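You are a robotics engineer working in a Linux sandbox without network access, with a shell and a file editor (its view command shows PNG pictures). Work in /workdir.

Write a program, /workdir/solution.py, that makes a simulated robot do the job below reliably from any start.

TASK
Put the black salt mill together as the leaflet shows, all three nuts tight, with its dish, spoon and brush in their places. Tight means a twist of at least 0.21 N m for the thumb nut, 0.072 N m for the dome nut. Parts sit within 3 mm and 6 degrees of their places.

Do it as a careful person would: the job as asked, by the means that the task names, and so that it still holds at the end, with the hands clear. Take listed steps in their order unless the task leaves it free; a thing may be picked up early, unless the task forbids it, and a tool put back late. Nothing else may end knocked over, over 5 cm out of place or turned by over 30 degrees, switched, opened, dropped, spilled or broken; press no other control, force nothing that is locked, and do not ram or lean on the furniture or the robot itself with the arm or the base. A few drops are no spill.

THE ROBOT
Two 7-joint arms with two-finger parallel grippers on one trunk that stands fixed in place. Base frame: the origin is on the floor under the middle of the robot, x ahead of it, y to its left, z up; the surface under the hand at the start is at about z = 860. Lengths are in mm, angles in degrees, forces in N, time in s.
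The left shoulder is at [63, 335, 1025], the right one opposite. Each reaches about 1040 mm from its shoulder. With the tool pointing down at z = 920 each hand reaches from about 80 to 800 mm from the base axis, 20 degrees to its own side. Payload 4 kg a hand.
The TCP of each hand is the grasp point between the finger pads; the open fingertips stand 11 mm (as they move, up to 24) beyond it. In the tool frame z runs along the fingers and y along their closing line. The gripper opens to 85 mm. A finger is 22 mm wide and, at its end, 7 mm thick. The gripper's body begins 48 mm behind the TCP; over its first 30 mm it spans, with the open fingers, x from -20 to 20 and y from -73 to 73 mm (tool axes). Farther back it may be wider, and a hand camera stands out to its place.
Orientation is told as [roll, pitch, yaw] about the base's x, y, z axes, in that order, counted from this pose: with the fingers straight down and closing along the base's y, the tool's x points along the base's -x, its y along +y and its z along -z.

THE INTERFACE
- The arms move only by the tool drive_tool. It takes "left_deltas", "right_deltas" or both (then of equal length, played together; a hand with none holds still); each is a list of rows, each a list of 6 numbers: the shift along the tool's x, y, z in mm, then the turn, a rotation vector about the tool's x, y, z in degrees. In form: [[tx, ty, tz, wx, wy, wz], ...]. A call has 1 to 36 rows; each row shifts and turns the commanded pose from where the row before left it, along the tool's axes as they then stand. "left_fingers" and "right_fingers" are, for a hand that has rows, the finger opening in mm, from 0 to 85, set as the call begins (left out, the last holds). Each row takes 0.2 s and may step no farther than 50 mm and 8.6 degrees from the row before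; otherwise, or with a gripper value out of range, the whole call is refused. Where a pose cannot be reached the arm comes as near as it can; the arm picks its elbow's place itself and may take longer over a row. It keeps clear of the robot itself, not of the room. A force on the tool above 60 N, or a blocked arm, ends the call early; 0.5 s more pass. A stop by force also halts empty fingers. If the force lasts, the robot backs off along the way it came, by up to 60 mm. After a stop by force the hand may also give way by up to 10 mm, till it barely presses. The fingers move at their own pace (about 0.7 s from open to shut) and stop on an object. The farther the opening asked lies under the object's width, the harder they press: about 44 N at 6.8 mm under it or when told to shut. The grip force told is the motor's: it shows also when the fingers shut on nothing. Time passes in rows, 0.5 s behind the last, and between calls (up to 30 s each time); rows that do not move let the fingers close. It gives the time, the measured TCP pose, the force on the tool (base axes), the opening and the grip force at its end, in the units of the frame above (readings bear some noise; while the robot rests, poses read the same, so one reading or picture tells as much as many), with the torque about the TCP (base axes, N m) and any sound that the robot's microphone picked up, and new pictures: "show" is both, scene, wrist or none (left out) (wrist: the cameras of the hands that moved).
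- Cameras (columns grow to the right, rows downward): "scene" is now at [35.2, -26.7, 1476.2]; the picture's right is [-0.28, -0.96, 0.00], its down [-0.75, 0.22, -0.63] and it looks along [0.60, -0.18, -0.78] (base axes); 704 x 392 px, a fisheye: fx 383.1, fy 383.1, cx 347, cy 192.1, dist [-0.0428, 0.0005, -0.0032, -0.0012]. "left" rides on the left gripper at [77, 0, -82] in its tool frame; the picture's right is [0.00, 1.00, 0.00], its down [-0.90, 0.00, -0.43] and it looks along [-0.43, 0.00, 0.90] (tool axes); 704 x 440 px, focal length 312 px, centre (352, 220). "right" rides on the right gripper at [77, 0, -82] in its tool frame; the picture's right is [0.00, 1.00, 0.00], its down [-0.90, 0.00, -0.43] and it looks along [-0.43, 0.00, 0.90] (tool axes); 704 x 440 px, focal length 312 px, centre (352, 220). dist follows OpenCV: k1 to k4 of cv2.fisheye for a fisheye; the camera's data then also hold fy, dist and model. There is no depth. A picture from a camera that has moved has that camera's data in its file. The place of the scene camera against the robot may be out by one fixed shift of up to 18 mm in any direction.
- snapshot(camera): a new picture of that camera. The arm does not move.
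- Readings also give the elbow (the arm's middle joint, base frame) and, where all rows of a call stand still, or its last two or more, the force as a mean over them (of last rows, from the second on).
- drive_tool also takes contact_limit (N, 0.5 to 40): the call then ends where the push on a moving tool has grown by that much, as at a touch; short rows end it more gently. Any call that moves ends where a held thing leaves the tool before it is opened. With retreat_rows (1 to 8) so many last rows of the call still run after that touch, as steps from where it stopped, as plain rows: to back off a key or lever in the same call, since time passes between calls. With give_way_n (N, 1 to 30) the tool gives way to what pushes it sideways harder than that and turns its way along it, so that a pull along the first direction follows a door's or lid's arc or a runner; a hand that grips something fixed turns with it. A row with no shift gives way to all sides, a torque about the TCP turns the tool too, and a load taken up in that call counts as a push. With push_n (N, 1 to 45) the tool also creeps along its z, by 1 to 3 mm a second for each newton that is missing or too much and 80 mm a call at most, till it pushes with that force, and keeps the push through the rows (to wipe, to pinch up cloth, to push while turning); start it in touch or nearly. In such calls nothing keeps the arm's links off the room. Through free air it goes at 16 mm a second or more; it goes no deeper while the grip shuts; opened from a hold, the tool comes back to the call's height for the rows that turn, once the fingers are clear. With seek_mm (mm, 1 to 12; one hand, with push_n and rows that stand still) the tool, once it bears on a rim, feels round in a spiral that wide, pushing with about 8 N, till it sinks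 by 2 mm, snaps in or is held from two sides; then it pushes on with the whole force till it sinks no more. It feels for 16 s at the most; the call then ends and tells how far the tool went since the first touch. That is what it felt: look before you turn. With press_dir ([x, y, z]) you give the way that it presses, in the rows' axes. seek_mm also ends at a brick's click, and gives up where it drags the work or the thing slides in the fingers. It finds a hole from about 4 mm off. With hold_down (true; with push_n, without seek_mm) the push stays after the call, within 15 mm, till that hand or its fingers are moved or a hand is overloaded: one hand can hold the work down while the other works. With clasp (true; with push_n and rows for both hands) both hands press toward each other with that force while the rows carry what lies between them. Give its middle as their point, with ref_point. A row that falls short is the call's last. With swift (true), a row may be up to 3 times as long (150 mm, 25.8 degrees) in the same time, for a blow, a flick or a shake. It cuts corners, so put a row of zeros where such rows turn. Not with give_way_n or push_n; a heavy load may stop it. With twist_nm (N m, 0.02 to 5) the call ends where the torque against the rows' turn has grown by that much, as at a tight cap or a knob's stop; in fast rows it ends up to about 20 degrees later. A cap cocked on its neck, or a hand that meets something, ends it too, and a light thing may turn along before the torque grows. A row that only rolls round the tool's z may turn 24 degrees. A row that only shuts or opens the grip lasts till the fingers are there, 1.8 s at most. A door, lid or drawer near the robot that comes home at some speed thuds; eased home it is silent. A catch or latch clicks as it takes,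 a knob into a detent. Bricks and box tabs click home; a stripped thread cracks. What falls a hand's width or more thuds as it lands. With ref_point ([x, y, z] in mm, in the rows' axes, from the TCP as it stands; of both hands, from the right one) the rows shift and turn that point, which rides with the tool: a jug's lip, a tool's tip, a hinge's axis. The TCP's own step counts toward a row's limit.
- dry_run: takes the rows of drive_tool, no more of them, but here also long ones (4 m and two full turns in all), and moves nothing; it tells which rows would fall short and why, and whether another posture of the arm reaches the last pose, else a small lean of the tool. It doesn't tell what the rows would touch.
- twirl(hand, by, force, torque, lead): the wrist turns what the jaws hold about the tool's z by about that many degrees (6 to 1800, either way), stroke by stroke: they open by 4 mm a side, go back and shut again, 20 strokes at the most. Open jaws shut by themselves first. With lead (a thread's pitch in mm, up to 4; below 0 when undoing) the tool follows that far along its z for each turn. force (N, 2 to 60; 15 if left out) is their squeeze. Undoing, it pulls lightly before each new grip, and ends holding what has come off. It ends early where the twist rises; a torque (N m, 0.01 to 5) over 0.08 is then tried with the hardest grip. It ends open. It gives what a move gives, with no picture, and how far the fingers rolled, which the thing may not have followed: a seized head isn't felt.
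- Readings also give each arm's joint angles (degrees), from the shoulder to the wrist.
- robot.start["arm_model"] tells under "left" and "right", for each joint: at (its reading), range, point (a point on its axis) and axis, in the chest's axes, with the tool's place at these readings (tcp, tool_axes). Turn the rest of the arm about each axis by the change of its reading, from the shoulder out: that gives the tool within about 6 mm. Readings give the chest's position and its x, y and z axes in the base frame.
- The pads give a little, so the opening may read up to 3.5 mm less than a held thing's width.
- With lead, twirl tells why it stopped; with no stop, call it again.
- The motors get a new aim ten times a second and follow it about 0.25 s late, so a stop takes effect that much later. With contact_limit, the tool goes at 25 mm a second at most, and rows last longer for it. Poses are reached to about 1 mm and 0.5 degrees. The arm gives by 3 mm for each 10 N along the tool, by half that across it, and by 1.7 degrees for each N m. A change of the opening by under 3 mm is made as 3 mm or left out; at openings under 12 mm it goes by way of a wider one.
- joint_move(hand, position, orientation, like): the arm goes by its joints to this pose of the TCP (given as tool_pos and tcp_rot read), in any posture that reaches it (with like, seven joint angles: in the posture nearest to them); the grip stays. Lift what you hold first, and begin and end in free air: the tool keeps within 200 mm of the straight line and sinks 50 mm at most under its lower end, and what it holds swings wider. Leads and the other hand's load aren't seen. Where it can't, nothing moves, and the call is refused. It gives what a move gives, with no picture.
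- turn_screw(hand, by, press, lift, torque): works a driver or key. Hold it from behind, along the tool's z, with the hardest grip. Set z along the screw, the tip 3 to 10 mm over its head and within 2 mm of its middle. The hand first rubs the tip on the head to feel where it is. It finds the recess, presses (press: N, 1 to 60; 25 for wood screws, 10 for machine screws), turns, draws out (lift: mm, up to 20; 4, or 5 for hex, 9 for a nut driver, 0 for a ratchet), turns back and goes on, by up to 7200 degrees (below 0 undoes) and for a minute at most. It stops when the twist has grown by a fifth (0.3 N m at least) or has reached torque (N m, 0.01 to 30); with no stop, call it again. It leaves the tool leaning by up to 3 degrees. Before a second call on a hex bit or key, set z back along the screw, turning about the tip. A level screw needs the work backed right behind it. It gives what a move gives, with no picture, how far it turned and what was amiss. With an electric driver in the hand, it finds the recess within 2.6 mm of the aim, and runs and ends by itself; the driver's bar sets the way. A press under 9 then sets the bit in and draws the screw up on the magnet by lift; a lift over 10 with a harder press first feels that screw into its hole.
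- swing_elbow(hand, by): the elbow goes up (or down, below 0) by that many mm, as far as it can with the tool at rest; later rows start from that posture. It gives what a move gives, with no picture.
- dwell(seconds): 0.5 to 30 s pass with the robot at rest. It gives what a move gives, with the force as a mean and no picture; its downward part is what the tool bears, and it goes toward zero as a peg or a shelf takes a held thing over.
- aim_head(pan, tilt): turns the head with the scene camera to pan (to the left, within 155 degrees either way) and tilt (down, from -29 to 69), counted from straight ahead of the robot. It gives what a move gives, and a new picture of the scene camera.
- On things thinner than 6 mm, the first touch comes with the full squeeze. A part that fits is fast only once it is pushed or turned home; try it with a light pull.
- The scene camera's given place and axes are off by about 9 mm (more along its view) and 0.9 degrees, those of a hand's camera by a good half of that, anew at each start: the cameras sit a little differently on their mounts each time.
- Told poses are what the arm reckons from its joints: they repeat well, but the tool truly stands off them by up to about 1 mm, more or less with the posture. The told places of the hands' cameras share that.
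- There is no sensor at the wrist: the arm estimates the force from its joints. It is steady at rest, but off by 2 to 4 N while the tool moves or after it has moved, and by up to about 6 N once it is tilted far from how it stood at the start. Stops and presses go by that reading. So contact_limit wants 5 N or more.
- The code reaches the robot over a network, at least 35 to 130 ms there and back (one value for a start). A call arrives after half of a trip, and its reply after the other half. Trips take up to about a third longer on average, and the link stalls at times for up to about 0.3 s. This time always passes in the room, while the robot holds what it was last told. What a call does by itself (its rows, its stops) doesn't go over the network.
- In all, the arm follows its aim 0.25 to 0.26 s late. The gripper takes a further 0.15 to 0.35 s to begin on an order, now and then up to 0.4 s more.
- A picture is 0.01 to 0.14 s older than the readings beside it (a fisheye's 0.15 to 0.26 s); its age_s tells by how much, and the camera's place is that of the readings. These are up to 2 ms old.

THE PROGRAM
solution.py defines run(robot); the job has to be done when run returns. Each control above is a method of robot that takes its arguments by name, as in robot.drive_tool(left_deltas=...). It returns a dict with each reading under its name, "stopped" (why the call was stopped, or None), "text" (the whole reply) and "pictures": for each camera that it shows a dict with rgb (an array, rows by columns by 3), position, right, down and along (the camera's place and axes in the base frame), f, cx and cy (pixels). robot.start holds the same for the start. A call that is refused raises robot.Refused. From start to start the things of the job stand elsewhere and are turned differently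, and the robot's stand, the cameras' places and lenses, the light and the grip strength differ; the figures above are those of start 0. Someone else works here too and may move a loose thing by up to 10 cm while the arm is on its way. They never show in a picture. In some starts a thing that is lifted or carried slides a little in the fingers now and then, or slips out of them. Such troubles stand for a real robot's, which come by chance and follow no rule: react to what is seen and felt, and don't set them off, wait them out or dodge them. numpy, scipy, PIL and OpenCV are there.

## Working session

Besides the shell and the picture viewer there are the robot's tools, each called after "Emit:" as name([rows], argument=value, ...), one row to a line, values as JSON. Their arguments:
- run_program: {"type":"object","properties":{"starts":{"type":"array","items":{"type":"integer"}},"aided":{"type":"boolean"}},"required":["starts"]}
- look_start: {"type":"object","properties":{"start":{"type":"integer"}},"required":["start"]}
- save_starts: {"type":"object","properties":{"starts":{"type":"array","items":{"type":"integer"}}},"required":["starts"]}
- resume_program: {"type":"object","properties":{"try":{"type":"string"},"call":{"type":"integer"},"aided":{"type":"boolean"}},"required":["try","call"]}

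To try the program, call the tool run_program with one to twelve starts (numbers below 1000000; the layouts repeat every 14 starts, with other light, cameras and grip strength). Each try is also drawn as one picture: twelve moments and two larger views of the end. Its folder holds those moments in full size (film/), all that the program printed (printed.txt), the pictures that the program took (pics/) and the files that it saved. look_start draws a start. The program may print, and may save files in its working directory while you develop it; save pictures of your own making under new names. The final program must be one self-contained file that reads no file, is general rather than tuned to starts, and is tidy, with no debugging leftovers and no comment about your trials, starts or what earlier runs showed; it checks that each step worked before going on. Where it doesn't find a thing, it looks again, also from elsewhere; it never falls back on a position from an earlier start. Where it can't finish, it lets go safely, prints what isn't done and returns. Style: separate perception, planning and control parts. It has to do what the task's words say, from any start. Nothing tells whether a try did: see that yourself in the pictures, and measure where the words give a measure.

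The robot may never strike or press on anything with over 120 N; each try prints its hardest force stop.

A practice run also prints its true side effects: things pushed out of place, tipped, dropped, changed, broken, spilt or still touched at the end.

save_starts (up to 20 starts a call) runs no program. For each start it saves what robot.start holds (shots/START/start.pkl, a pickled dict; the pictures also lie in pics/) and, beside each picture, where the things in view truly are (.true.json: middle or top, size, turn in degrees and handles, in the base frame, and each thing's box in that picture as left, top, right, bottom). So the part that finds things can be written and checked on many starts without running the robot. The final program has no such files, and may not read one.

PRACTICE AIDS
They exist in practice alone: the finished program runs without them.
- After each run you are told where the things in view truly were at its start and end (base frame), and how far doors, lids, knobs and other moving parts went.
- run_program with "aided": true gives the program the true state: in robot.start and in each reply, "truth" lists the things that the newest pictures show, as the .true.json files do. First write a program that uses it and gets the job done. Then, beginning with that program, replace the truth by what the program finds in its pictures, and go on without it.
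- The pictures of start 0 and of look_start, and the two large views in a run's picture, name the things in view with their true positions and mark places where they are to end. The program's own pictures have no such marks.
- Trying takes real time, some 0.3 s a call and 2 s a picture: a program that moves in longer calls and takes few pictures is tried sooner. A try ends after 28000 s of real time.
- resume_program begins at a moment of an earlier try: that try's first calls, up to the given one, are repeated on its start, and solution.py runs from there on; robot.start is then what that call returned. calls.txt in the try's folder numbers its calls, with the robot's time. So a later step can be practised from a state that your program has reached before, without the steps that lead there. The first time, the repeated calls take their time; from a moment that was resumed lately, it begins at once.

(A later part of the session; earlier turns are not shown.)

Emit:
run_program(starts=[4,9,3,6], aided=true)

```text
start 4: the program ran to its end; ended at 2152 s after 1107 calls; force stops 0; side effects: none; picture: runs/014_start4/film.png
truly, at the start (base frame, mm): mill base middle [534.0, 90.0, 908.0], turned -92.0 degrees; small glass dish middle [544.0, 277.0, 895.0], turned -166.0 degrees; wooden pillar middle [545.0, 464.0, 904.0], turned 33.0 degrees; wooden pillar middle [454.0, 331.0, 904.0], turned 81.0 degrees; wooden bridge middle [680.0, 402.0, 884.0], turned -83.0 degrees; burr ring middle [757.0, -169.0, 888.0], turned -32.0 degrees; burr shaft middle [720.0, -296.0, 913.0], turned -91.0 degrees; glass hopper middle [677.0, -127.0, 901.0], turned -133.0 degrees; hopper cover middle [562.0, -313.0, 886.0], turned -116.0 degrees; spacer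 ring middle [608.0, -210.0, 883.0], turned 57.0 degrees; iron crank middle [458.0, -278.0, 884.0], turned 55.0 degrees; wooden grip middle [491.0, -139.0, 894.0], turned 66.0 degrees; salt spoon middle [593.0, 477.0, 917.0], turned -83.0 degrees; burr brush middle [600.0, 413.0, 913.0], turned -83.0 degrees; thumb nut middle [583.0, 365.0, 885.0], turned -85.0 degrees; thumb nut middle [492.0, 450.0, 885.0], turned 174.0 degrees
truly, at the end (base frame, mm): mill base middle [534.0, 90.0, 908.0], turned -92.0 degrees; small glass dish middle [524.0, 91.0, 892.0], turned -145.0 degrees; wooden pillar middle [527.0, 159.0, 900.0], turned -26.0 degrees; wooden pillar middle [521.0, 23.0, 900.0], turned 25.0 degrees; wooden bridge middle [524.0, 91.0, 932.0], turned -92.0 degrees; burr ring middle [524.0, 91.0, 937.0], turned 43.0 degrees; glass hopper middle [524.0, 91.0, 961.0], turned -11.0 degrees; hopper cover middle [524.0, 90.0, 985.0], turned -74.0 degrees; spacer ring middle [523.0, 90.0, 999.0], turned -147.0 degrees; iron crank middle [522.0, 63.0, 1019.0], turned -93.0 degrees; wooden grip middle [520.0, 33.0, 1031.0], turned -37.0 degrees; salt spoon middle [580.0, 134.0, 927.0], turned -89.0 degrees; burr brush middle [576.0, 44.0, 923.0], turned 149.0 degrees; thumb nut middle [522.0, 23.0, 945.0], turned 127.0 degrees; thumb nut middle [527.0, 159.0, 945.0], turned 109.0 degrees; dome nut middle [523.0, 90.0, 1025.0], turned 178.0 degrees
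The shaft slid in the fingers.
The mill is put together.

start 9: the program ran to its end; ended at 2361 s after 1295 calls; force stops 0; side effects: none; picture: runs/014_start9/film.png
truly, at the start (base frame, mm): mill base middle [548.0, -48.0, 908.0], turned -22.0 degrees; small glass dish middle [436.0, 128.0, 895.0], turned -118.0 degrees; wooden pillar middle [500.0, 357.0, 904.0], turned -56.0 degrees; wooden pillar middle [424.0, 201.0, 904.0], turned 112.0 degrees; wooden bridge middle [600.0, 187.0, 884.0], turned -148.0 degrees; burr ring middle [546.0, -455.0, 888.0], turned -100.0 degrees; burr shaft middle [666.0, -405.0, 913.0], turned -84.0 degrees; glass hopper middle [576.0, -268.0, 901.0], turned -84.0 degrees; hopper cover middle [595.0, -352.0, 886.0], turned -84.0 degrees; spacer ring middle [419.0, -292.0, 883.0], turned 36.0 degrees; iron crank middle [511.0, -335.0, 892.0], turned -92.0 degrees; wooden grip middle [604.0, -452.0, 894.0], turned 16.0 degrees; salt spoon middle [547.0, 341.0, 917.0], turned -82.0 degrees; burr brush middle [557.0, 276.0, 913.0], turned -82.0 degrees; thumb nut middle [372.0, 262.0, 873.0], turned -78.0 degrees; thumb nut middle [484.0, 297.0, 885.0], turned -111.0 degrees
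truly, at the end (base frame, mm): mill base middle [548.0, -48.0, 908.0], turned -22.0 degrees; wooden pillar middle [482.0, -30.0, 900.0], turned 167.0 degrees; wooden bridge middle [544.0, -56.0, 932.0], turned 158.0 degrees; burr ring middle [544.0, -57.0, 937.0], turned -91.0 degrees; glass hopper middle [544.0, -57.0, 961.0], turned -8.0 degrees; hopper cover middle [544.0, -57.0, 985.0], turned -53.0 degrees; iron crank middle [534.0, -82.0, 1019.0], turned -113.0 degrees; wooden grip middle [523.0, -110.0, 1031.0], turned 130.0 degrees; salt spoon middle [523.0, 11.0, 927.0], turned -25.0 degrees; burr brush middle [557.0, 276.0, 913.0], turned -82.0 degrees; thumb nut middle [482.0, -31.0, 945.0], turned -53.0 degrees; dome nut middle [544.0, -57.0, 1025.0], turned -161.0 degrees; mill burr board middle [564.0, -345.0, 869.0], turned -84.0 degrees; mill frame board middle [530.0, 252.0, 869.0], turned -82.0 degrees
solution.py:928: RuntimeWarning: overflow encountered in multiply
  return cls.CELL * cv2.distanceTransform(np.uint8(region), cv2.DIST_L2, 5)
Trying again: the bridge slipped out of the fingers.
Trying again: the thumb nut is no longer where it was.
The shaft slid in the fingers.
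The spoon slid in the fingers.
The spoon slid in the fingers.
Trying again: the brush is no longer where it was.
Trying again: the brush is no longer where it was.
Trying again: the brush is no longer where it was.
Giving up: too many tries.
Not done: brush not mounted.

start 3: the program crashed; ended at 2344 s after 1308 calls; force stops 0; side effects: sm spoon is still touched; picture: runs/014_start3/film.png
truly, at the start (base frame, mm): mill base middle [672.0, -4.0, 908.0], turned -93.0 degrees; small glass dish middle [616.0, 153.0, 895.0], turned 175.0 degrees; wooden pillar middle [531.0, 412.0, 871.0], turned -174.0 degrees; wooden pillar middle [732.0, 112.0, 878.0], turned -177.0 degrees; wooden bridge middle [742.0, 310.0, 884.0], turned -99.0 degrees; burr ring middle [748.0, -181.0, 888.0], turned -101.0 degrees; burr shaft middle [734.0, -351.0, 913.0], turned -95.0 degrees; glass hopper middle [528.0, -372.0, 901.0], turned -165.0 degrees; hopper cover middle [715.0, -266.0, 886.0], turned 39.0 degrees; spacer ring middle [510.0, -193.0, 883.0], turned 140.0 degrees; iron crank middle [603.0, -256.0, 892.0], turned -96.0 degrees; wooden grip middle [613.0, -386.0, 894.0], turned 23.0 degrees; salt spoon middle [661.0, 341.0, 917.0], turned -87.0 degrees; burr brush middle [665.0, 276.0, 913.0], turned -87.0 degrees; thumb nut middle [571.0, 410.0, 867.0], turned -45.0 degrees; thumb nut middle [633.0, 227.0, 885.0], turned 80.0 degrees
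truly, at the end (base frame, mm): mill base middle [638.0, -22.0, 908.0], turned -93.0 degrees; small glass dish middle [629.0, -21.0, 892.0], turned 157.0 degrees; wooden pillar middle [625.0, -90.0, 900.0], turned 53.0 degrees; wooden pillar middle [634.0, 47.0, 900.0], turned 48.0 degrees; wooden bridge middle [630.0, -21.0, 932.0], turned 86.0 degrees; burr ring middle [629.0, -21.0, 937.0], turned 1.0 degrees; glass hopper middle [629.0, -21.0, 961.0], turned -122.0 degrees; hopper cover middle [629.0, -22.0, 985.0], turned 52.0 degrees; wooden grip middle [573.0, -18.0, 1031.0], turned 88.0 degrees; salt spoon middle [378.0, 425.0, 1113.0], turned -30.0 degrees; burr brush middle [665.0, 276.0, 913.0], turned -87.0 degrees; thumb nut middle [625.0, -89.0, 945.0], turned 79.0 degrees; thumb nut middle [633.0, 46.0, 945.0], turned 60.0 degrees; dome nut middle [629.0, -22.0, 1025.0], turned -68.0 degrees; mill frame board middle [636.0, 254.0, 869.0], turned -87.0 degrees; mill burr board middle [646.0, -274.0, 869.0], turned -95.0 degrees
Trying again: the thumb nut slipped out of the fingers.
The thumb nut slid in the fingers.
Trying again: the spacer slipped out of the fingers.
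Trying again: the left hand finds no way there.
Trying again: there is no place to put the spoon.
Trying again: there is no place to put the spoon.
Giving up: too many tries.
Traceback (most recent call last):
  File "solution.py", line 2561, in run
    try: _run(robot)
         ~~~~^^^^^^^
  File "solution.py", line 2499, in run
    job.finish()
    ~~~~~~~~~~^^
  File "solution.py", line 2485, in finish
    self.empty_hands()
    ~~~~~~~~~~~~~~~~^^
  File "solution.py", line 2291, in empty_hands
    raise Mishap(f"there is no place to put the {held.kind}")
sol.Mishap: there is no place to put the spoon

start 6: the program crashed; ended at 2471 s after 1334 calls; force stops 0; side effects: sm spoon is still touched; picture: runs/014_start6/film.png
truly, at the start (base frame, mm): mill base middle [554.0, -103.0, 908.0], turned -99.0 degrees; small glass dish middle [448.0, 259.0, 896.0], turned -21.0 degrees; wooden pillar middle [554.0, 243.0, 904.0], turned 155.0 degrees; wooden pillar middle [456.0, 168.0, 904.0], turned 75.0 degrees; wooden bridge middle [687.0, 126.0, 884.0], turned 93.0 degrees; burr ring middle [721.0, -364.0, 888.0], turned -61.0 degrees; burr shaft middle [645.0, -189.0, 870.0], turned -179.0 degrees; glass hopper middle [476.0, -486.0, 901.0], turned 82.0 degrees; hopper cover middle [747.0, -447.0, 886.0], turned -64.0 degrees; spacer ring middle [578.0, -434.0, 883.0], turned 127.0 degrees; iron crank middle [591.0, -320.0, 892.0], turned 63.0 degrees; wooden grip middle [610.0, -478.0, 894.0], turned 86.0 degrees; salt spoon middle [620.0, 301.0, 917.0], turned -95.0 degrees; burr brush middle [615.0, 236.0, 913.0], turned -95.0 degrees; thumb nut middle [494.0, 344.0, 885.0], turned 9.0 degrees; thumb nut middle [701.0, 291.0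, 885.0], turned 155.0 degrees
truly, at the end (base frame, mm): mill base middle [554.0, -103.0, 908.0], turned -99.0 degrees; small glass dish middle [546.0, -102.0, 892.0], turned -128.0 degrees; wooden pillar middle [556.0, -34.0, 900.0], turned 94.0 degrees; wooden pillar middle [535.0, -168.0, 900.0], turned 159.0 degrees; wooden bridge middle [546.0, -101.0, 932.0], turned 81.0 degrees; burr ring middle [545.0, -101.0, 937.0], turned -5.0 degrees; glass hopper middle [545.0, -101.0, 961.0], turned 101.0 degrees; hopper cover middle [545.0, -102.0, 985.0], turned -12.0 degrees; wooden grip middle [489.0, -93.0, 1031.0], turned -20.0 degrees; salt spoon middle [371.0, 429.0, 1112.0], turned -29.0 degrees; burr brush middle [615.0, 236.0, 913.0], turned -95.0 degrees; thumb nut middle [556.0, -34.0, 945.0], turned -45.0 degrees; thumb nut middle [534.0, -168.0, 945.0], turned 134.0 degrees; dome nut middle [545.0, -102.0, 1025.0], turned 159.0 degrees; mill burr board middle [600.0, -401.0, 869.0], turned -86.0 degrees; mill frame board middle [583.0, 219.0, 869.0], turned -95.0 degrees
The pillar slid in the fingers.
Trying again: the thumb nut slipped out of the fingers.
Trying again: the shaft slipped out of the fingers.
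Trying again: the shaft slipped out of the fingers.
The shaft slid in the fingers.
Trying again: the left hand finds no way there.
Trying again: there is no place to put the spoon.
Trying again: there is no place to put the spoon.
Giving up: too many tries.
Traceback (most recent call last):
  File "solution.py", line 2561, in run
    try: _run(robot)
         ~~~~^^^^^^^
  File "solution.py", line 2499, in run
    job.finish()
    ~~~~~~~~~~^^
  File "solution.py", line 2485, in finish
    self.empty_hands()
    ~~~~~~~~~~~~~~~~^^
  File "solution.py", line 2291, in empty_hands
    raise Mishap(f"there is no place to put the {held.kind}")
sol.Mishap: there is no place to put the spoon
```

View /workdir/runs/014_start4/film.png

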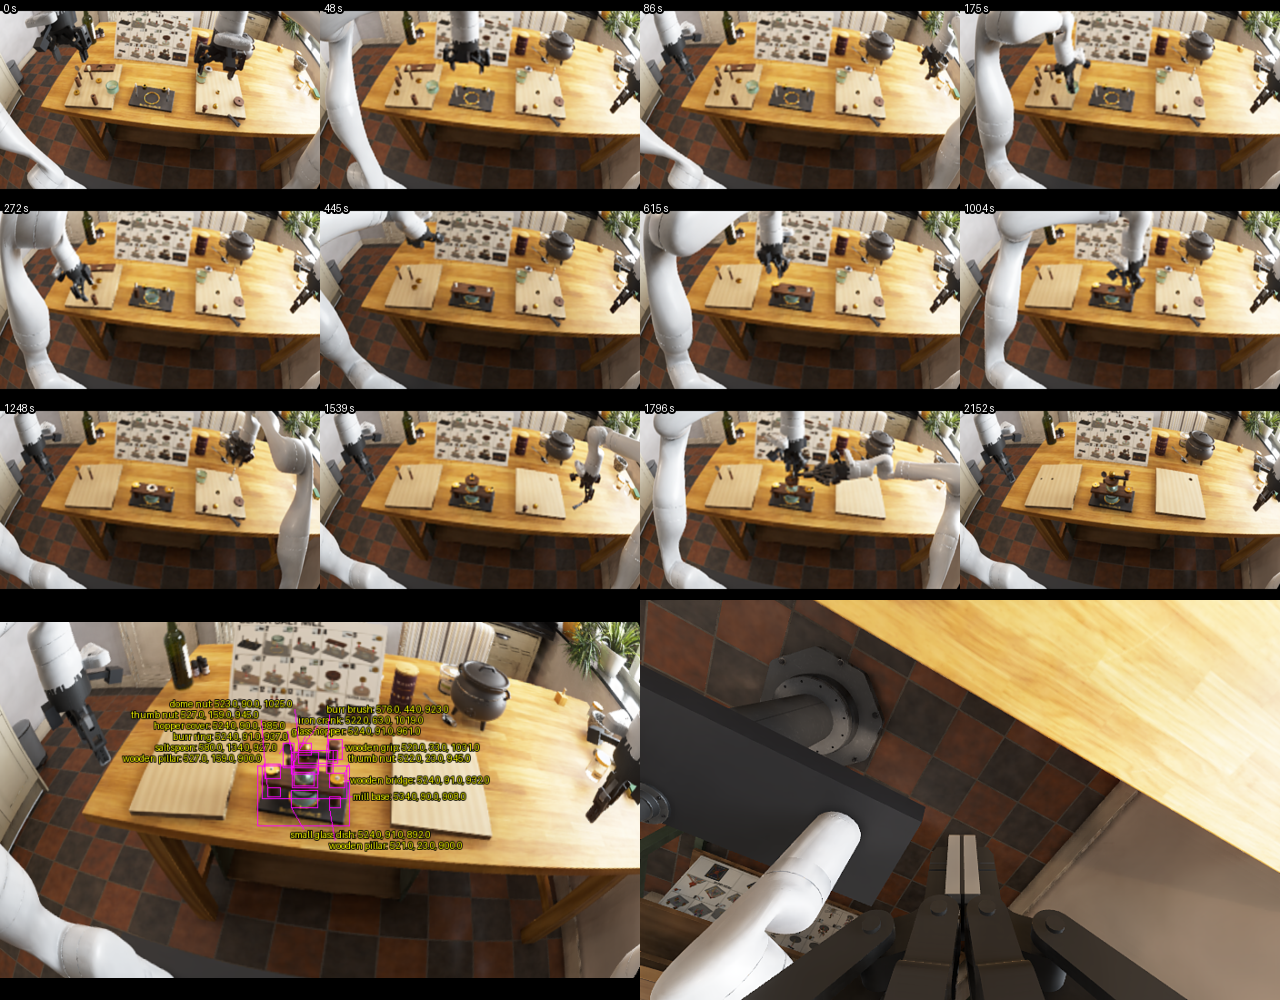

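```bash
cd /workdir; grep -v "^      " runs/014_start4/log.txt | grep -v -E " (pre|slide|LOCATE|gripped) " | sed -n '28,200p' | sed -E 's/base\[[^(]*//; s/stopped in row/stop/' | cut -c1-190
```

```text
347 c251 p58 CONFIRM pillar True pillar[521.7 23.2 901.2] t0 s0.47 (true d[0 -0 -1.0] t0)
363 c264 p61 PLAN bridge left w54 g4.0 | [682 386 900] l0 w[74 0 -88] o16 c0.6 | [525 75 950] l-0 w[69 0 -63] o16 c0.0 ->tilt180
377 c274 p64   taken hold-plan[-0.97 0.07 0.12] [177.1 30.2 0] seen-hold[-0.05 0.01 0.21] 0.08
385 c279 p65   hover 0.68 (true d[1.0 0 -1.0] t0 y-92.0) | off[-0.51 -0.81 -0.2] F[0.5 0.8 -1.8] w54.0 
388 c282 p66   hover 0.65 (true d[1.0 -0 -1.0] t0 y-92.0) | off[-0.27 -0.57 -0.65] F[-0.5 0 0.4] w54.0 
392 c285 p66   down 28.9 [0.63 -0.77 28.9] | off[0.63 -0.77 0] F[0.5 0.1 0.4] w54.0 stop 6 (left hand)
398 c286 p66   seek -1.3 [0.03 1.0 -1.3] | off[0 0 0] F[-0.1 0.3 -1.0] w54.0 stop 3 (left hand)
410 c297 p68   mill 0.5 (true d[0 -0 -1.0] t0 y-92.0)
410 c297 p68   seated 0.68 [0.24 0.55 -1.1] 0.22
410 c297 p68 CONFIRM bridge True bridge[524.5 91.0 933.2] t0 y87.8 s0.50 (true d[-1.0 0 -1.0] t0 y-92.0)
522 c408 p95 SURVEY 859.7 [] 
570 c424 p98 PLAN thumb nut left w29.6 g2.6 | [539 370 904] l0 w[57 0 -23] o16 c0.0 | [526 159 964] l0 w[68 0 -42] o16 c0.0 ->tilt0
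584 c434 p101   taken hold-plan[0.17 0.12 -1.2] [0.16 0.2 0] seen-hold[0.45 -0.03 -0.47] 2.0
590 c439 p102   hover 0.64 (true d[1.0 -1.0 -0] t0 y-92.0) | off[-0.94 -0.11 -0.83] F[0.4 0.6 0.1] w29.6 
593 c442 p103   hover 0.65 (true d[1.0 -1.0 -0] t0 y-92.0) | off[-0.65 -0.14 -1.1] F[-0.2 0.2 0] w29.6 
597 c445 p103   down -0.62 [-0.23 0.21 6.9] | off[-0.23 0.21 0] F[-1.1 -0.5 0.1] w29.6 stop 9 (left hand)
610 c456 p105   mill 0.53 (true d[1.0 1.0 -0] t0 y-92.0)
610 c456 p105   seated 0.66 [0.06 0.1 -0.96] 1.3
610 c456 p105 CONFIRM thumb nut True thumb nut[527.0 158.3 952.9] t0 s0.47 (true d[-0 1.0 -1.0] t0)
685 c462 p106   twirl [-0.39 0.76 5.5] 920.0 | off[0 0 0] F[0.3 -0.9 -1.4] w44.8 
748 c464 p106   twirl [-0.19 0.86 4.5] 720.0 | off[0 0 0] F[0.3 0.1 -1.4] w44.8 
813 c466 p106   twirl [-0.19 0.26 3.6] 552.0 | off[0 0 0] F[0 -0.6 -0.8] w44.4 the twist at the wrist rose 
831 c468 p106   twirl [0.01 0.36 3.9] 60.0 | off[0 0 0] F[0.3 0 -0.9] w44.0 
844 c470 p106   twirl [0.01 0.46 3.9] 1.0 | off[0 0 0] F[-0.5 -0.5 -1.3] w44.4 the twist at the wrist rose 
859 c472 p106   twirl [0.21 0.56 4.1] 29.0 | off[0 0 0] F[-0.2 -0.2 -0.5] w44.4 the twist at the wrist rose 
872 c482 p108   mill 0.47 (true d[1.0 0 -0] t0 y-92.0)
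872 c482 p108   seated 0.62 [-0.04 0.1 -1.1] 0.7
872 c482 p108 TIGHT 2 True thumb nut[526.9 158.4 945.4] t0 s0.44 (true d[0 1.0 -0] t0)
886 c495 p111 PLAN thumb nut left w29.6 g2.6 | [583 365 904] l-0 w[61 0 66] o16 c0.0 | [521 23 964] l0 w[74 0 -29] o16 c0.0 ->tilt0
901 c505 p114   taken hold-plan[0.61 0.38 -0.23] [0.06 0.02 0] seen-hold[0.27 -0.01 -0.14] 1.2
909 c510 p115   hover 0.63 (true d[1.0 0 -0] t0 y-92.0) | off[-0.56 -0.71 -0.11] F[0.9 2.0 -1.6] w30.0 
912 c513 p116   hover 0.64 (true d[1.0 1.0 -0] t0 y-92.0) | off[-0.36 -0.25 0.42] F[0.1 0.9 -1.8] w30.0 
917 c516 p116   down -0.68 [-0.02 0.05 6.8] | off[-0.02 0.05 0] F[0.3 0.3 0.4] w29.6 stop 10 (left hand
930 c527 p118   mill 0.53 (true d[0 -0 -0] t0 y-92.0)
930 c527 p118   seated 0.69 [-0.1 0.03 -1.0] 0.66
930 c527 p118 CONFIRM thumb nut True thumb nut[522.1 22.7 953.0] t0 s0.45 (true d[-0 0 -1.0] t0)
1004 c533 p119   twirl [0.64 0.86 6.1] 910.0 | off[0 0 0] F[0.3 1.8 -0.7] w44.8 
1066 c535 p119   twirl [0.34 0.86 3.6] 710.0 | off[0 0 0] F[-0.9 0.3 -1.4] w44.8 
1124 c537 p119   twirl [0.64 0.96 2.6] 533.0 | off[0 0 0] F[2.1 0.7 0.1] w45.2 the twist at the wrist rose 
1144 c539 p119   twirl [0.94 0.76 2.9] 1.0 | off[0 0 0] F[-0.1 0.6 -0.8] w44.4 the twist at the wrist rose 
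1158 c549 p121   mill 0.5 (true d[0 -0 -0] t0 y-92.0)
1158 c549 p121   seated 0.63 [-0.21 0.03 -1.0] 1.6
1158 c549 p121 TIGHT 2 True thumb nut[522.2 22.6 945.5] t0 s0.45 (true d[-0 0 -0] t0)
1180 c565 p124 PLAN burr ring right w42 g7.9 | [753 -170 914] l10 w[72 -1 -3] o16 c0.7 | [524 87 964] l10 w[71 8 44] o16 c0.8 ->tilt0
1196 c575 p127   taken hold-plan[-0.2 0.04 1.8] [-0.23 -0.4 -0.04] seen-hold[-0.95 -0.01 1.0] -1.9
1205 c580 p128   hover 0.64 (true d[2.0 -1.0 -0] t0 y-92.0) | off[-0.48 0.45 1.2] F[0.3 1.2 -0.1] w42.0 
1207 c583 p129   hover 0.64 (true d[2.0 -1.0 -0] t0 y-92.0) | off[-0.35 0.46 1.1] F[-0.4 1.3 0.5] w42.0 
1212 c586 p129   down -0.72 [-0.26 0.53 -0.72] | off[-0.26 0.53 3.3] F[-0.1 0.5 5.3] w42.0 
1225 c597 p131   mill 0.52 (true d[2.0 -1.0 -0] t0 y-92.0)
1225 c597 p131   seated 0.64 [0.25 0.2 0.05] 0.03
1225 c597 p131 CONFIRM burr ring True burr ring[522.8 91.5 936.4] t0 s0.63 (true d[1.0 0 1.0] t0)
1241 c610 p134 PLAN shaft right w9.8 g1.8 | [718 -295 938] l5 w[77 -2 -19] o16 c0.3 | [523 90 1003] l5 w[87 5 67] o16 c0.3 ->tilt0
1255 c620 p137   taken hold-plan[-0.1 0.03 1.0] [-0.29 -0.17 -0.03] seen-hold[0.12 0.01 -0.4] -0.62
1264 c625 p138   hover 0.65 (true d[2.0 -1.0 -0] t0 y-92.0) | off[0 0 0] F[1.0 0.5 0.1] w10.0 
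1268 c628 p139   load True
1268 c628 p139   hover 0.63 (true d[2.0 -1.0 -0] t0 y-92.0) | off[0.28 -0.07 0.13] F[0.2 1.8 -0.4] w10.0 
1272 c631 p139   down 13.5 [-0.23 -0.07 13.5] | off[-0.23 -0.07 0] F[1.1 0.6 1.7] w10.0 stop 6 (right hand
1277 c632 p139   seek -1.5 [0.87 0.73 -1.5] | off[0 0 0] F[1.3 1.2 0.5] w10.0 stop 3 (right hand
1290 c643 p141   mill 0.51 (true d[2.0 -1.0 -0] t0 y-92.0)
1290 c643 p141   seated 0.55 [0.86 -0.49 -0.73] 0.21
1290 c643 p141 CONFIRM shaft True shaft[523.1 90.5 978.6] t0 y-58.9 s0.52 (true d[1.0 -1.0 -1.0] t0 y36.0)
1304 c656 p144 PLAN hopper right w50.4 g1.8 | [676 -127 928] l4 w[75 -2 -29] o16 c0.3 | [523 91 989] l5 w[85 5 67] o16 c0.3 ->tilt0
1318 c666 p147   taken hold-plan[0.31 -0.01 -0.24] [0.16 -0.4 0.01] seen-hold[0.16 0 -0.24] -0
1326 c671 p148   hover 0.56 (true d[2.0 -1.0 -0] t0 y-92.0) | off[-0.85 0.85 -0.05] F[-1.3 1.0 -0.4] w50.0 
1331 c674 p149   hover 0.51 (true d[2.0 -1.0 -0] t0 y-92.0) | off[-0.63 -0.99 0.03] F[-0.2 1.4 -1.0] w50.0 
1337 c677 p149   down -0.97 [-0.38 0.17 -0.97] | off[-0.38 0.17 3.0] F[0.6 2.0 4.2] w50.0 
1350 c688 p151   mill 0.45 (true d[2.0 -1.0 -0] t0 y-92.0)
1350 c688 p151   seated 0.48 [-0.97 1.1 -1.6] 1.0
1350 c688 p151 CONFIRM hopper True hopper[522.9 89.9 961.4] t0 s0.32 (true d[0 0 -0] t0)
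1366 c701 p154 PLAN cover right w53.8 g2.9 | [561 -312 905] l0 w[59 0 66] o16 c0.0 | [523 91 1004] l-0 w[91 0 64] o16 c1.4 ->tilt0
1378 c711 p157   taken hold-plan[0.31 0.05 0.02] [0.01 0.48 0] seen-hold[-0.11 0 0.17] 0.03
1386 c716 p158   hover 0.5 (true d[2.0 -1.0 -0] t0 y-92.0) | off[0.84 -0.67 -0.19] F[-0.3 0.6 0.2] w53.2 
1388 c719 p159   hover 0.5 (true d[2.0 -1.0 -0] t0 y-92.0) | off[0.4 -1.7 -0.06] F[1.9 0.6 1.1] w53.2 
1397 c722 p159   down -1.1 [0.53 -1.3 -1.1] | off[0.53 -1.3 2.9] F[-1.2 1.9 4.5] w52.8 
1410 c733 p161   mill 0.45 (true d[2.0 -1.0 -0] t0 y-92.0)
1410 c733 p161   seated 0.57 [1.1 -0.69 -0.95] 0.6
1410 c733 p161 CONFIRM cover True cover[522.8 89.5 985.9] t0 s0.43 (true d[1.0 -1.0 -1.0] t0)
1426 c746 p164 PLAN spacer right w19.6 g3.5 | [606 -210 903] l-0 w[65 0 -57] o16 c0.0 | [523 91 1020] l-0 w[94 0 64] o16 c1.1 ->tilt180
1440 c756 p167   taken hold-plan[1.0 0.11 -0.5] [126.4 -128.0 0] seen-hold[-0.78 -0.04 0.98] -4.1
1450 c761 p168   hover 0.56 (true d[2.0 -1.0 -0] t0 y-92.0) | off[1.2 0.81 0.57] F[0.1 -0.1 0.4] w19.2 
1452 c764 p169   hover 0.55 (true d[2.0 -1.0 -0] t0 y-92.0) | off[0.64 0.57 0.88] F[-0.4 0.6 0.6] w19.2 
1459 c767 p169   down -0.52 [1.5 0.37 -0.52] | off[1.5 0.37 3.5] F[1.5 0.6 5.0] w19.2 
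1472 c778 p171   mill 0.49 (true d[2.0 -1.0 -0] t0 y-92.0)
1472 c778 p171   seated 0.6 [0.56 -0.08 -0.63] 2.1
1472 c778 p171 CONFIRM spacer True spacer[523.2 90.4 999.3] t0 s0.55 (true d[1.0 -0 -0] t0)
1488 c791 p174 PLAN crank right w18 g5.7 | [437 -300 890] l17 w[25 -11 42] o16 c4.1 | [561 -415 887] l-10 w[68 7 -47] o16 c0.7 ->tilt0
1504 c801 p177   taken hold-plan[0.76 0.25 -0.83] [0.75 0.51 -0.13] seen-hold[0.02 -0 -0.08] 0.04
1520 c808 p178   set down [-2.6 1.2 0.66] | off[-2.6 1.2 0] F[-0.3 -0.5 0.3] w18.0 stop 32 (right han
1539 c824 p181 PLAN crank right w18 g3.5 | [558 -413 885] l0 w[57 0 -48] o16 c0.0 | [523 91 1030] l0 w[96 0 -11] o16 c1.5 ->tilt0
1556 c834 p184   taken hold-plan[0.06 0.06 0.01] [-0.29 -0.16 0] seen-hold[0.2 -0.01 -1.1] 0.88
1565 c839 p185   hover 0.58 (true d[2.0 -1.0 -0] t0 y-92.0) | off[0.92 0.42 0.12] F[0.4 0.6 0.1] w18.0 
1568 c842 p186   hover 0.56 (true d[1.0 -1.0 -0] t0 y-92.0) | off[0.83 0.41 0.19] F[-0.4 -0.2 1.1] w18.0 
1574 c845 p186   down -0.01 [0.61 -0.1 -0.01] | off[0.61 -0.1 4.0] F[-1.9 -0.2 4.8] w18.0 
1588 c856 p188   mill 0.47 (true d[2.0 -1.0 -0] t0 y-92.0)
1588 c856 p188   seated 0.57 [0.43 1.2 -1.7] 3.6
1588 c856 p188 CONFIRM crank True crank[546.2 106.0 1017.1] t4 y33.9 s0.57 (true d[1.0 -0 -0] t4 y34.0)
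1610 c872 p191 PLAN grip left w23.4 g2.8 | [490 -139 919] l0 w[79 0 61] o16 c0.0 | [573 124 1052] l-4 w[91 -3 57] o16 c0.3 ->tilt4
1623 c882 p194   taken hold-plan[-0.94 0.21 0.57] [-0.07 -0.26 0] seen-hold[0.39 -0.02 -0.51] -0.58
1630 c887 p195   hover 0.55 (true d[1.0 -1.0 -0] t0 y-92.0) | off[0.99 0.16 0.36] F[0.8 0.6 -1.5] w23.6 
1633 c890 p196   hover 0.55 (true d[1.0 -1.0 -0] t0 y-92.0) | off[0.45 0.31 0.68] F[0.2 0.6 -0.6] w23.6 
1639 c893 p196   down -2.0 [0.86 0.15 -2.0] | off[0.86 0.15 2.0] F[2.3 0.3 1.7] w23.6 
1652 c904 p198   mill 0.52 (true d[1.0 -0 -0] t0 y-92.0)
1652 c904 p198   seated 0.53 [0.09 -0.41 0.41] 0.63
1652 c904 p198 CONFIRM grip True grip[572.8 122.1 1027.8] t4 s0.53 (true d[0 -0 -1.0] t5)
1673 c920 p201 PLAN dome nut right w21.4 g3.0 | [516 -191 904] l5 w[49 -1 -14] o16 c0.3 | [524 89 1042] l5 w[89 3 32] o16 c0.3 ->tilt0
1686 c930 p204   taken hold-plan[-0.43 -0.05 0.43] [-0.28 0.03 -0.02] seen-hold[0.45 -0.01 -0.63] 0.7
1693 c935 p205   hover 0.55 (true d[1.0 -1.0 -0] t0 y-92.0) | off[0.29 0.57 1.0] F[-0.1 0.9 -0.1] w21.6 
1696 c938 p206   hover 0.54 (true d[2.0 -1.0 -0] t0 y-92.0) | off[0.73 0.35 1.3] F[-0.4 0.1 0.9] w21.6 
1701 c941 p206   down 0.06 [0.14 -0.1 4.1] | off[0.14 -0.1 0] F[-0.8 0.2 1.3] w21.6 stop 10 (right han
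1714 c952 p208   mill 0.52 (true d[2.0 -1.0 -0] t0 y-92.0)
1714 c952 p208   seated 0.62 [0.17 -0.05 0.25] 2.4
1714 c952 p208 CONFIRM dome nut True dome nut[523.0 90.5 1029.0] t0 s0.61
1725 c958 p208   block [534.8 25.7 1019.0] [-0.17 0.97 -0.17] [-0.03 0.17 0.98] | off[0.33 -0.31 0.25] F[-0.5 3.3 -3.4] w0.0 
1796 c964 p209   twirl [0.09 0.59 4.2] 910.0 | off[0 0 0] F[1.6 -0.8 0.7] w32.8 
1869 c966 p209   twirl [0.99 1.4 2.6] 900.0 | off[0 0 0] F[0.2 -0.4 -1.2] w32.8 
1921 c968 p209   twirl [1.4 0.19 2.9] 457.0 | off[0 0 0] F[-0.1 0.1 -0.5] w33.5 the twist at the wrist rose 
1933 c970 p209   twirl [0.59 0.89 2.5] 2.0 | off[0 0 0] F[0.7 -0.7 0] w32.5 the twist at the wrist rose 
1953 c984 p211   crank 0.45 crank[538.8 68.7 1018.6] t2 y-58.7 s0.57 (true d[0 -1.0 0] t0 y-59.0)
1953 c984 p211   seated 0.62 [-0.84 0.99 -0.46] 1.2
1953 c984 p211 TIGHT 2 True dome nut[524.7 91.7 1025.0] t0 s0.55
1953 c984 p211 POINT -90 123.6
1982 c999 p214   crank 0.47 crank[497.0 90.8 1019.3] t1 y177.8 s0.57 (true d[0 0 -0] t0 y178.0)
1982 c999 p214 POINT -90 0.07
1999 c1012 p217 PLAN spoon left w11.6 g2.7 | [592 479 933] l5 w[71 -5 -100] o16 c1.4 | [580 135 943] l5 w[68 -5 -71] o16 c1.0 ->tilt0
2018 c1022 p220   taken hold-plan[-1.2 0.23 -0.18] [0.54 0.25 0.05] seen-hold[0.65 -0.07 -0.87] -1.0
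2027 c1027 p221   hover 0.47 (true d[1.0 -1.0 -0] t0 y-92.0) | off[0 0 0] F[0.2 0.1 -0.4] w12.0 
2032 c1030 p222   hover 0.36 (true d[1.0 -2.0 -0] t0 y-92.0) | off[-0.02 0.16 -0.9] F[0.8 -0.7 -1.0] w12.0 
2038 c1033 p222   down -0.11 [-0.05 0.13 -0.11] | off[-0.05 0.13 0] F[1.6 0.5 0.1] w12.0 stop 14 (left hand
2052 c1044 p224   mill 0.4 (true d[1.0 -1.0 -0] t0 y-92.0)
2052 c1044 p224   seated 0.47 [0.41 -0.05 -0.21] 0.44
2052 c1044 p224 CONFIRM spoon True spoon[580.0 133.6 927.5] t0 y-88.6 s0.47 (true d[-0 0 -1.0] t0 y-89.0)
2067 c1057 p227 PLAN brush left w17.6 g9.0 | [600 413 969] l-0 w[74 0 57] o16 c0.0 | [576 44 980] l0 w[81 0 -33] o16 c0.0 ->tilt0
2084 c1067 p230   taken hold-plan[-0.01 0.34 0.63] [-0.16 -0.08 0] seen-hold[0.88 -0.03 -2.0] -1.1
2094 c1072 p231   hover 0.53 (true d[1.0 -0 -0] t0 y-92.0) | off[-0.34 -0.24 0.34] F[1.2 -0.4 0.2] w17.6 
2099 c1075 p232   hover 0.51 (true d[0 -0 -0] t0 y-92.0) | off[-0.45 -0.66 0.43] F[0.1 1.0 0.2] w17.6 
2105 c1078 p232   down -0.77 [-0.3 -0.77 -0.77] | off[-0.3 -0.77 0] F[0.3 0.8 0.2] w17.6 stop 15 (left hand
2119 c1089 p234   mill 0.48 (true d[1.0 -1.0 -0] t0 y-92.0)
2119 c1089 p234   seated 0.48 [0.55 -0.24 0.04] 0.44
2119 c1089 p234 CONFIRM brush True brush[576.5 43.4 924.0] t0 s0.48 (true d[-1.0 1.0 -1.0] t0)
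2119 c1089 p234 POINT 0 -89.9
2144 c1104 p237   crank 0.46 crank[521.8 62.4 1019.0] t1 y-92.7 s0.57 (true d[0 1.0 -0] t0 y-93.0)
2144 c1104 p237 POINT 0 -0.5
2152 c1107 p237 END real 3071.2 150.7
```

```bash
cd /workdir; cat > dev/lg.sh <<'E'
#!/bin/bash
# lg.sh run from_clock to_clock [exclude regex]
grep -v "^      " /workdir/runs/$1/log.txt | awk -v a=$2 -v b=$3 '$1+0>=a && $1+0<=b && $2 ~ /^c[0-9]/' | grep -v -E "${4:-XXXX}" | sed -E 's/base\[[^(]*//; s/stopped in row/stop/; s/\.0\b//g' | cut -c1-${W:-200}
E
chmod +x dev/lg.sh; dev/lg.sh 014_start9 2050 2400; for s in 3 6; do echo == $s; dev/lg.sh 014_start$s 2290 2500 | tail -22; done
```

```text
2061 c1125 p244   twirl [-1.3 -0.02 -1.3] 554 | off[0 0 0] F[-0.3 -0.6 -0.1] w33.6 the twist at the wrist rose 
2074 c1127 p244   twirl [-1.3 0.68 0.55] 2 | off[0 0 0] F[-0.4 -0.2 -1.4] w32.3 the twist at the wrist rose 
2094 c1141 p246   crank 0.41 crank[536.7 -28.7 1019.1] t3 y100.9 s0.52 (true d[1 1 -0] t0 y101)
2094 c1141 p246   seated 0.53 [0.82 0.36 -0.46] 3.7
2094 c1141 p246 TIGHT 2 True dome nut[542.5 -55 1025.5] t0 s0.47
2094 c1141 p246 POINT -90 -146.9
2123 c1156 p249   crank 0.42 crank[533.1 -82.5 1019.6] t1 y-112.2 s0.52 (true d[1 1 -1] t0 y-113)
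2123 c1156 p249 POINT -90 -0.13
2143 c1171 p252 LOCATE spoon spoon[547.6 340.5 918.5] t0 y-81.6 s0.75 (true d[-1 1 -1] t0 y-82) spoon[547.9 340.5 918.6] t0 y-79.7 s0.69 (true d[-1 0 -2] t0 y-82)
2143 c1172 p252   dry left hand would fall short: row 26, 27 (row 26: joint 1 at its end (1 is at the shoulder); short by 9 mm and 1 degrees; another posture of the arm reaches the last pose)
2143 c1173 p252   dry left hand would fall short: row 26, 27 (row 26: joint 1 at its end (1 is at the shoulder); short by 23 mm and 3 degrees; another posture of the arm reaches the last pose)
2143 c1174 p252   dry left hand would fall short: row 26, 27 (row 26: joint 1 at its end (1 is at the shoulder); short by 23 mm and 3 degrees; another posture of the arm reaches the last pose)
2143 c1175 p252   dry left hand would fall short: row 26, 27 (row 26: joint 1 at its end (1 is at the shoulder); short by 9 mm and 1 degrees; another posture of the arm reaches the last pose)
2143 c1176 p252   dry left hand would fall short: row 25, 26, 27 (row 25: joint 1 at its end (1 is at the shoulder); short by 7 mm and 1 degrees; another posture of the arm reaches the last pose)
2143 c1177 p252   dry left hand would fall short: row 25, 26, 27 (row 25: joint 1 at its end (1 is at the shoulder); short by 7 mm and 1 degrees; another posture of the arm reaches the last pose)
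2143 c1178 p252   dry left hand would fall short: row 25, 26, 27 (row 25: joint 1 at its end (1 is at the shoulder); short by 7 mm and 1 degrees; another posture of the arm reaches the last pose)
2143 c1179 p252   dry left hand would fall short: row 26, 27 (row 26: joint 1 at its end (1 is at the shoulder); short by 12 mm and 2 degrees; another posture of the arm reaches the last pose)
2143 c1180 p252   dry left hand would fall short: row 26, 27 (row 26: joint 1 at its end (1 is at the shoulder); short by 23 mm and 3 degrees; another posture of the arm reaches the last pose)
2143 c1181 p252   dry left hand would fall short: row 26, 27 (row 26: joint 1 at its end (1 is at the shoulder); short by 26 mm and 3 degrees; another posture of the arm reaches the last pose)
2143 c1182 p252   dry left hand would fall short: row 26, 27 (row 26: joint 1 at its end (1 is at the shoulder); short by 26 mm and 3 degrees; another posture of the arm reaches the last pose)
2143 c1183 p252   dry left hand would fall short: row 25, 26, 27 (row 25: joint 1 at its end (1 is at the shoulder); short by 7 mm and 1 degrees; another posture of the arm reaches the last pose)
2143 c1184 p252   dry left hand would fall short: row 26, 27 (row 26: joint 1 at its end (1 is at the shoulder); short by 26 mm and 3 degrees; another posture of the arm reaches the last pose)
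2143 c1185 p252   dry left hand would fall short: row 26, 27 (row 26: joint 1 at its end (1 is at the shoulder); short by 22 mm and 3 degrees; another posture of the arm reaches the last pose)
2143 c1186 p252   dry left hand would fall short: row 26, 27 (row 26: joint 1 at its end (1 is at the shoulder); short by 12 mm and 2 degrees; another posture of the arm reaches the last pose)
2143 c1187 p252   dry left hand would fall short: row 26, 27 (row 26: joint 1 at its end (1 is at the shoulder); short by 6 mm and 1 degrees; another posture of the arm reaches the last pose)
2143 c1188 p252   dry left hand would fall short: row 25, 26, 27 (row 25: joint 1 at its end (1 is at the shoulder); short by 7 mm and 1 degrees; another posture of the arm reaches the last pose)
2143 c1189 p252   dry left hand would fall short: row 26, 27 (row 26: joint 1 at its end (1 is at the shoulder); short by 22 mm and 3 degrees; another posture of the arm reaches the last pose)
2143 c1190 p252 PLAN spoon left w11.6 g5.3 | [547 343 937] l15 w[61 -15 -82] o16 c1.4 | [520 11 947] l15 w[48 4 13] o16 c1.4 ->tilt0
2162 c1194 p253   pre [0.14 0.55 0] 0.39 0.69
2164 c1196 p254   pre [-0.02 0.29 0] 0.45 0.69
2169 c1199 p254   gripped 12.2 11.6 | off[1.1 -0.49 -0.37] F[0.2 0.5 0.3] w12.2 
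2169 c1200 p255   taken hold-plan[-0.35 0.1 -0.37] [-0.43 -0.23 -0.11] seen-hold[3.2 0.07 -3.8] 1.7
2177 c1205 p256   slide [0.31 0.31 0.25 0.29 0.36] [-2.2 0.04 0.74] -1.4 3
2177 c1205 p256   load True
2177 c1205 p256   hover 0.49 (true d[-1 -0 -1] t0 y-22) | off[-0.13 -1.1 0.07] F[-0.9 1.1 -1.2] w12.2 
2182 c1208 p257   slide [0.29 0.29 0.31 0.26 0.32] [9.4 -0.21 -6.2] -3.5 10.4
2182 c1208 p257   load True
2182 c1208 p257   hover 0.35 (true d[-1 -0 -1] t0 y-22) | off[-0.65 0.1 0.28] F[0.8 -0.6 0.5] w12.2 
2187 c1211 p257   down 11.2 [0.41 -0.71 11.2] | off[0.41 -0.71 0] F[0.5 -0.8 0.7] w12.2 stop 10 (left hand
2204 c1212 p257   seek 6.3 [4.8 -1 6.3] | off[0 0 0] F[-5.1 -1 6.3] w12.2 
2206 c1213 p257   down 6.5 [5.5 -1.1 6.5] | off[0.7 -0.1 0] F[-3.2 -2.1 -0.2] w12.2 stop 4 (left hand)
2223 c1214 p257   seek 4.8 [3.8 -1.5 4.8] | off[0 0 0] F[0.9 -1.8 6] w11.5 
2224 c1215 p257   down 4.8 [3.5 -1.3 4.8] | off[-0.3 0.2 0] F[1.9 -2.2 -0.1] w11.5 stop 3 (left hand)
2241 c1216 p257   seek 3.8 [1.5 -2.4 3.8] | off[0 0 0] F[7 -0.9 3.9] w11.5 
2243 c1217 p257   down 3.7 [1.5 -2.3 3.7] | off[0 0.1 0] F[1.8 -0.9 -0.4] w11.5 stop 4 (left hand)
2247 c1221 p257   dry left hand would fall short: row 5, 6, 7, 8, 9, 10, 11, 12, 13, 14, 15, 16 (row 5: joint 1 at its end (1 is at the shoulder); short by 2 mm and 4 degrees; another posture of the a
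2247 c1221 p257 NO ROUTE left True [535.6 15.9 1021] [175.1 -55.3 92.1 94.4 75.4 80.9 -74.5] left hand would fall short: row 5, 6, 7, 8, 9, 10, 11, 12, 13, 14, 15, 16 (row 5: joint 1 at its end (1 is 
2275 c1235 p259   mill 0.47 (true d[-1 0 -1] t0 y-22)
2275 c1235 p259   seated 0.61 [-0.4 0.49 0.76] 0.48
2275 c1235 p259 CONFIRM spoon True spoon[523.6 11.1 928.1] t0 y-25.6 s0.53 (true d[-1 -0 -1] t0 y-25)
2289 c1247 p262 LOCATE brush brush[557 276.1 914.7] t0 s0.75 (true d[-0 -0 -2] t0) brush[557.4 276.3 914.6] t0 s0.66 (true d[-0 -0 -2] t0)
2289 c1248 p262 PLAN brush left w11.4 g2.2 | [551 285 916] l35 w[27 -32 -54] o16 c3.1 | [609 -13 926] l35 w[59 -34 -59] o16 c3.2 ->tilt0
2299 c1252 p263   pre [-0.59 -0.13 -0] 0.27 0.66
2302 c1254 p264   pre [-0.69 -0.23 -0] 0.15 0.66
2302 c1254 p264 MISHAP the brush is no longer where it was
2318 c1266 p267 LOCATE brush brush[557.4 276.3 914.6] t0 s0.66 (true d[-0 -0 -2] t0) brush[557.4 276.4 914.6] t0 s0.66 (true d[-0 -0 -2] t0)
2318 c1267 p267 PLAN brush left w11.4 g2.2 | [549 269 916] l35 w[26 31 54] o16 c3 | [609 -13 926] l35 w[59 -34 -59] o16 c3.2 ->tilt0
2326 c1271 p268   pre [-0.35 -0.84 -0] 0.22 0.66
2329 c1273 p269   pre [-0.81 -0.6 0] 0.09 0.66
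2329 c1273 p269 MISHAP the brush is no longer where it was
2345 c1285 p272 LOCATE brush brush[557.4 276.4 914.6] t0 s0.66 (true d[-0 -0 -2] t0) brush[557.3 276.3 914.6] t0 s0.68 (true d[-0 -0 -2] t0)
2345 c1286 p272 PLAN brush left w11.4 g2.2 | [551 286 916] l35 w[32 -33 -59] o16 c3.1 | [609 -13 926] l35 w[59 -34 -59] o16 c3.2 ->tilt0
2352 c1290 p273   pre [-0.52 0.04 -0] 0.25 0.68
2356 c1292 p274   pre [-0.36 -0.18 0] 0.14 0.68
2356 c1292 p274 MISHAP the brush is no longer where it was
2361 c1295 p274 END real 3547.5 185.9
== 3
2304 c1290 p276 LOCATE spoon spoon[662.1 341.3 916.6] t0 y-87.5 s0.83 (true d[-1 -0 0] t0 y-87) spoon[661.6 341.5 916.7] t0 y-87.2 s0.68 (true d[-1 -1 0] t0 y-87)
2304 c1291 p276 PLAN spoon left w11.6 g8.6 | [661 355 932] l15 w[76 -15 -86] o16 c1.5 | [688 34 942] l15 w[84 -15 -61] o5 c3.5 ->tilt0
2326 c1295 p277   pre [0.22 -0.5 0] 0.4 0.68
2328 c1297 p278   pre [0.18 -0.43 0] 0.4 0.68
2332 c1300 p278   gripped 12 11.6 | off[0.31 0.64 -0.69] F[1.3 1.1 2.6] w12 
2332 c1301 p279   taken hold-plan[-0.36 -0.21 -1.1] [-0.47 -0.14 -0.13] seen-hold[3.2 0.18 -3.7] -1.6
2334 c1302 p279 NO ROUTE left False [688.2 34.2 975.9] [-7.1 45.2 7 57 -20.2 81.1 103.1] clock: 2334.5
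2344 c1308 p279 NO ROUTE left False [688.2 34.2 975.9] [-75.2 6 -63.2 88.2 5.6 89 42.1] clock: 2344
2344 c1308 p279 MISHAP the left hand finds no way there
2344 c1308 p279 MISHAP there is no place to put the spoon
2344 c1308 p279 MISHAP there is no place to put the spoon
2344 c1308 p279 END real 3294.1 186.3
== 6
2353 c1270 p275   twirl [-0.83 1 0.58] 656 | off[0 0 0] F[-4.4 1.2 -1] w32.4 the twist at the wrist rose 
2366 c1272 p275   twirl [-0.83 0.41 1.2] 2 | off[0 0 0] F[0.8 0.7 -1] w32.4 the twist at the wrist rose 
2386 c1286 p277   crank 0.43 crank[538.3 -73.5 1018.9] t1 y101.1 s0.54 (true d[2 -0 0] t0 y100)
2386 c1286 p277   seated 0.6 [2.1 0.32 -0.22] 0.56
2386 c1286 p277 TIGHT 2 True dome nut[543.8 -100.7 1025] t0 s0.61
2386 c1286 p277 POINT -90 -69.6
2414 c1301 p280   crank 0.41 crank[515.7 -97.5 1018.4] t1 y170.7 s0.54 (true d[2 0 1] t0 y171)
2414 c1301 p280 POINT -90 0
2436 c1316 p283 LOCATE spoon spoon[619.7 300.8 918.3] t0 y-96.9 s0.73 (true d[0 0 -1] t0 y-95) spoon[620.1 300.9 918.4] t0 y-96.1 s0.74 (true d[-0 0 -1] t0 y-95)
2436 c1317 p283 PLAN spoon left w11.6 g3.2 | [621 305 935] l10 w[72 -10 -92] o16 c1.4 | [605 -62 944] l10 w[81 -9 -60] o9 c1.2 ->tilt0
2452 c1321 p284   pre [0.01 0.17 -0] 0.37 0.74
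2455 c1323 p285   pre [-0.18 0.36 -0] 0.44 0.74
2459 c1326 p285   gripped 12 11.6 | off[-0.67 -1.2 -0.67] F[-0.1 -1.8 0.8] w12 
2459 c1327 p286   taken hold-plan[-0.44 0.07 -1] [0.34 0.24 0.06] seen-hold[7.2 -0.31 -8] -5.1
2462 c1328 p286 NO ROUTE left False [605.1 -62.1 978.3] [-0.4 38.8 5 67.5 -13.3 76 104] clock: 2461.6
2471 c1334 p286 NO ROUTE left False [605.1 -62.1 978.3] [-75.7 6.2 -63.8 88.1 5.7 89.2 41.8] clock: 2471.4
2471 c1334 p286 MISHAP the left hand finds no way there
2471 c1334 p286 MISHAP there is no place to put the spoon
2471 c1334 p286 MISHAP there is no place to put the spoon
2471 c1334 p286 END real 3206.9 218.1
```

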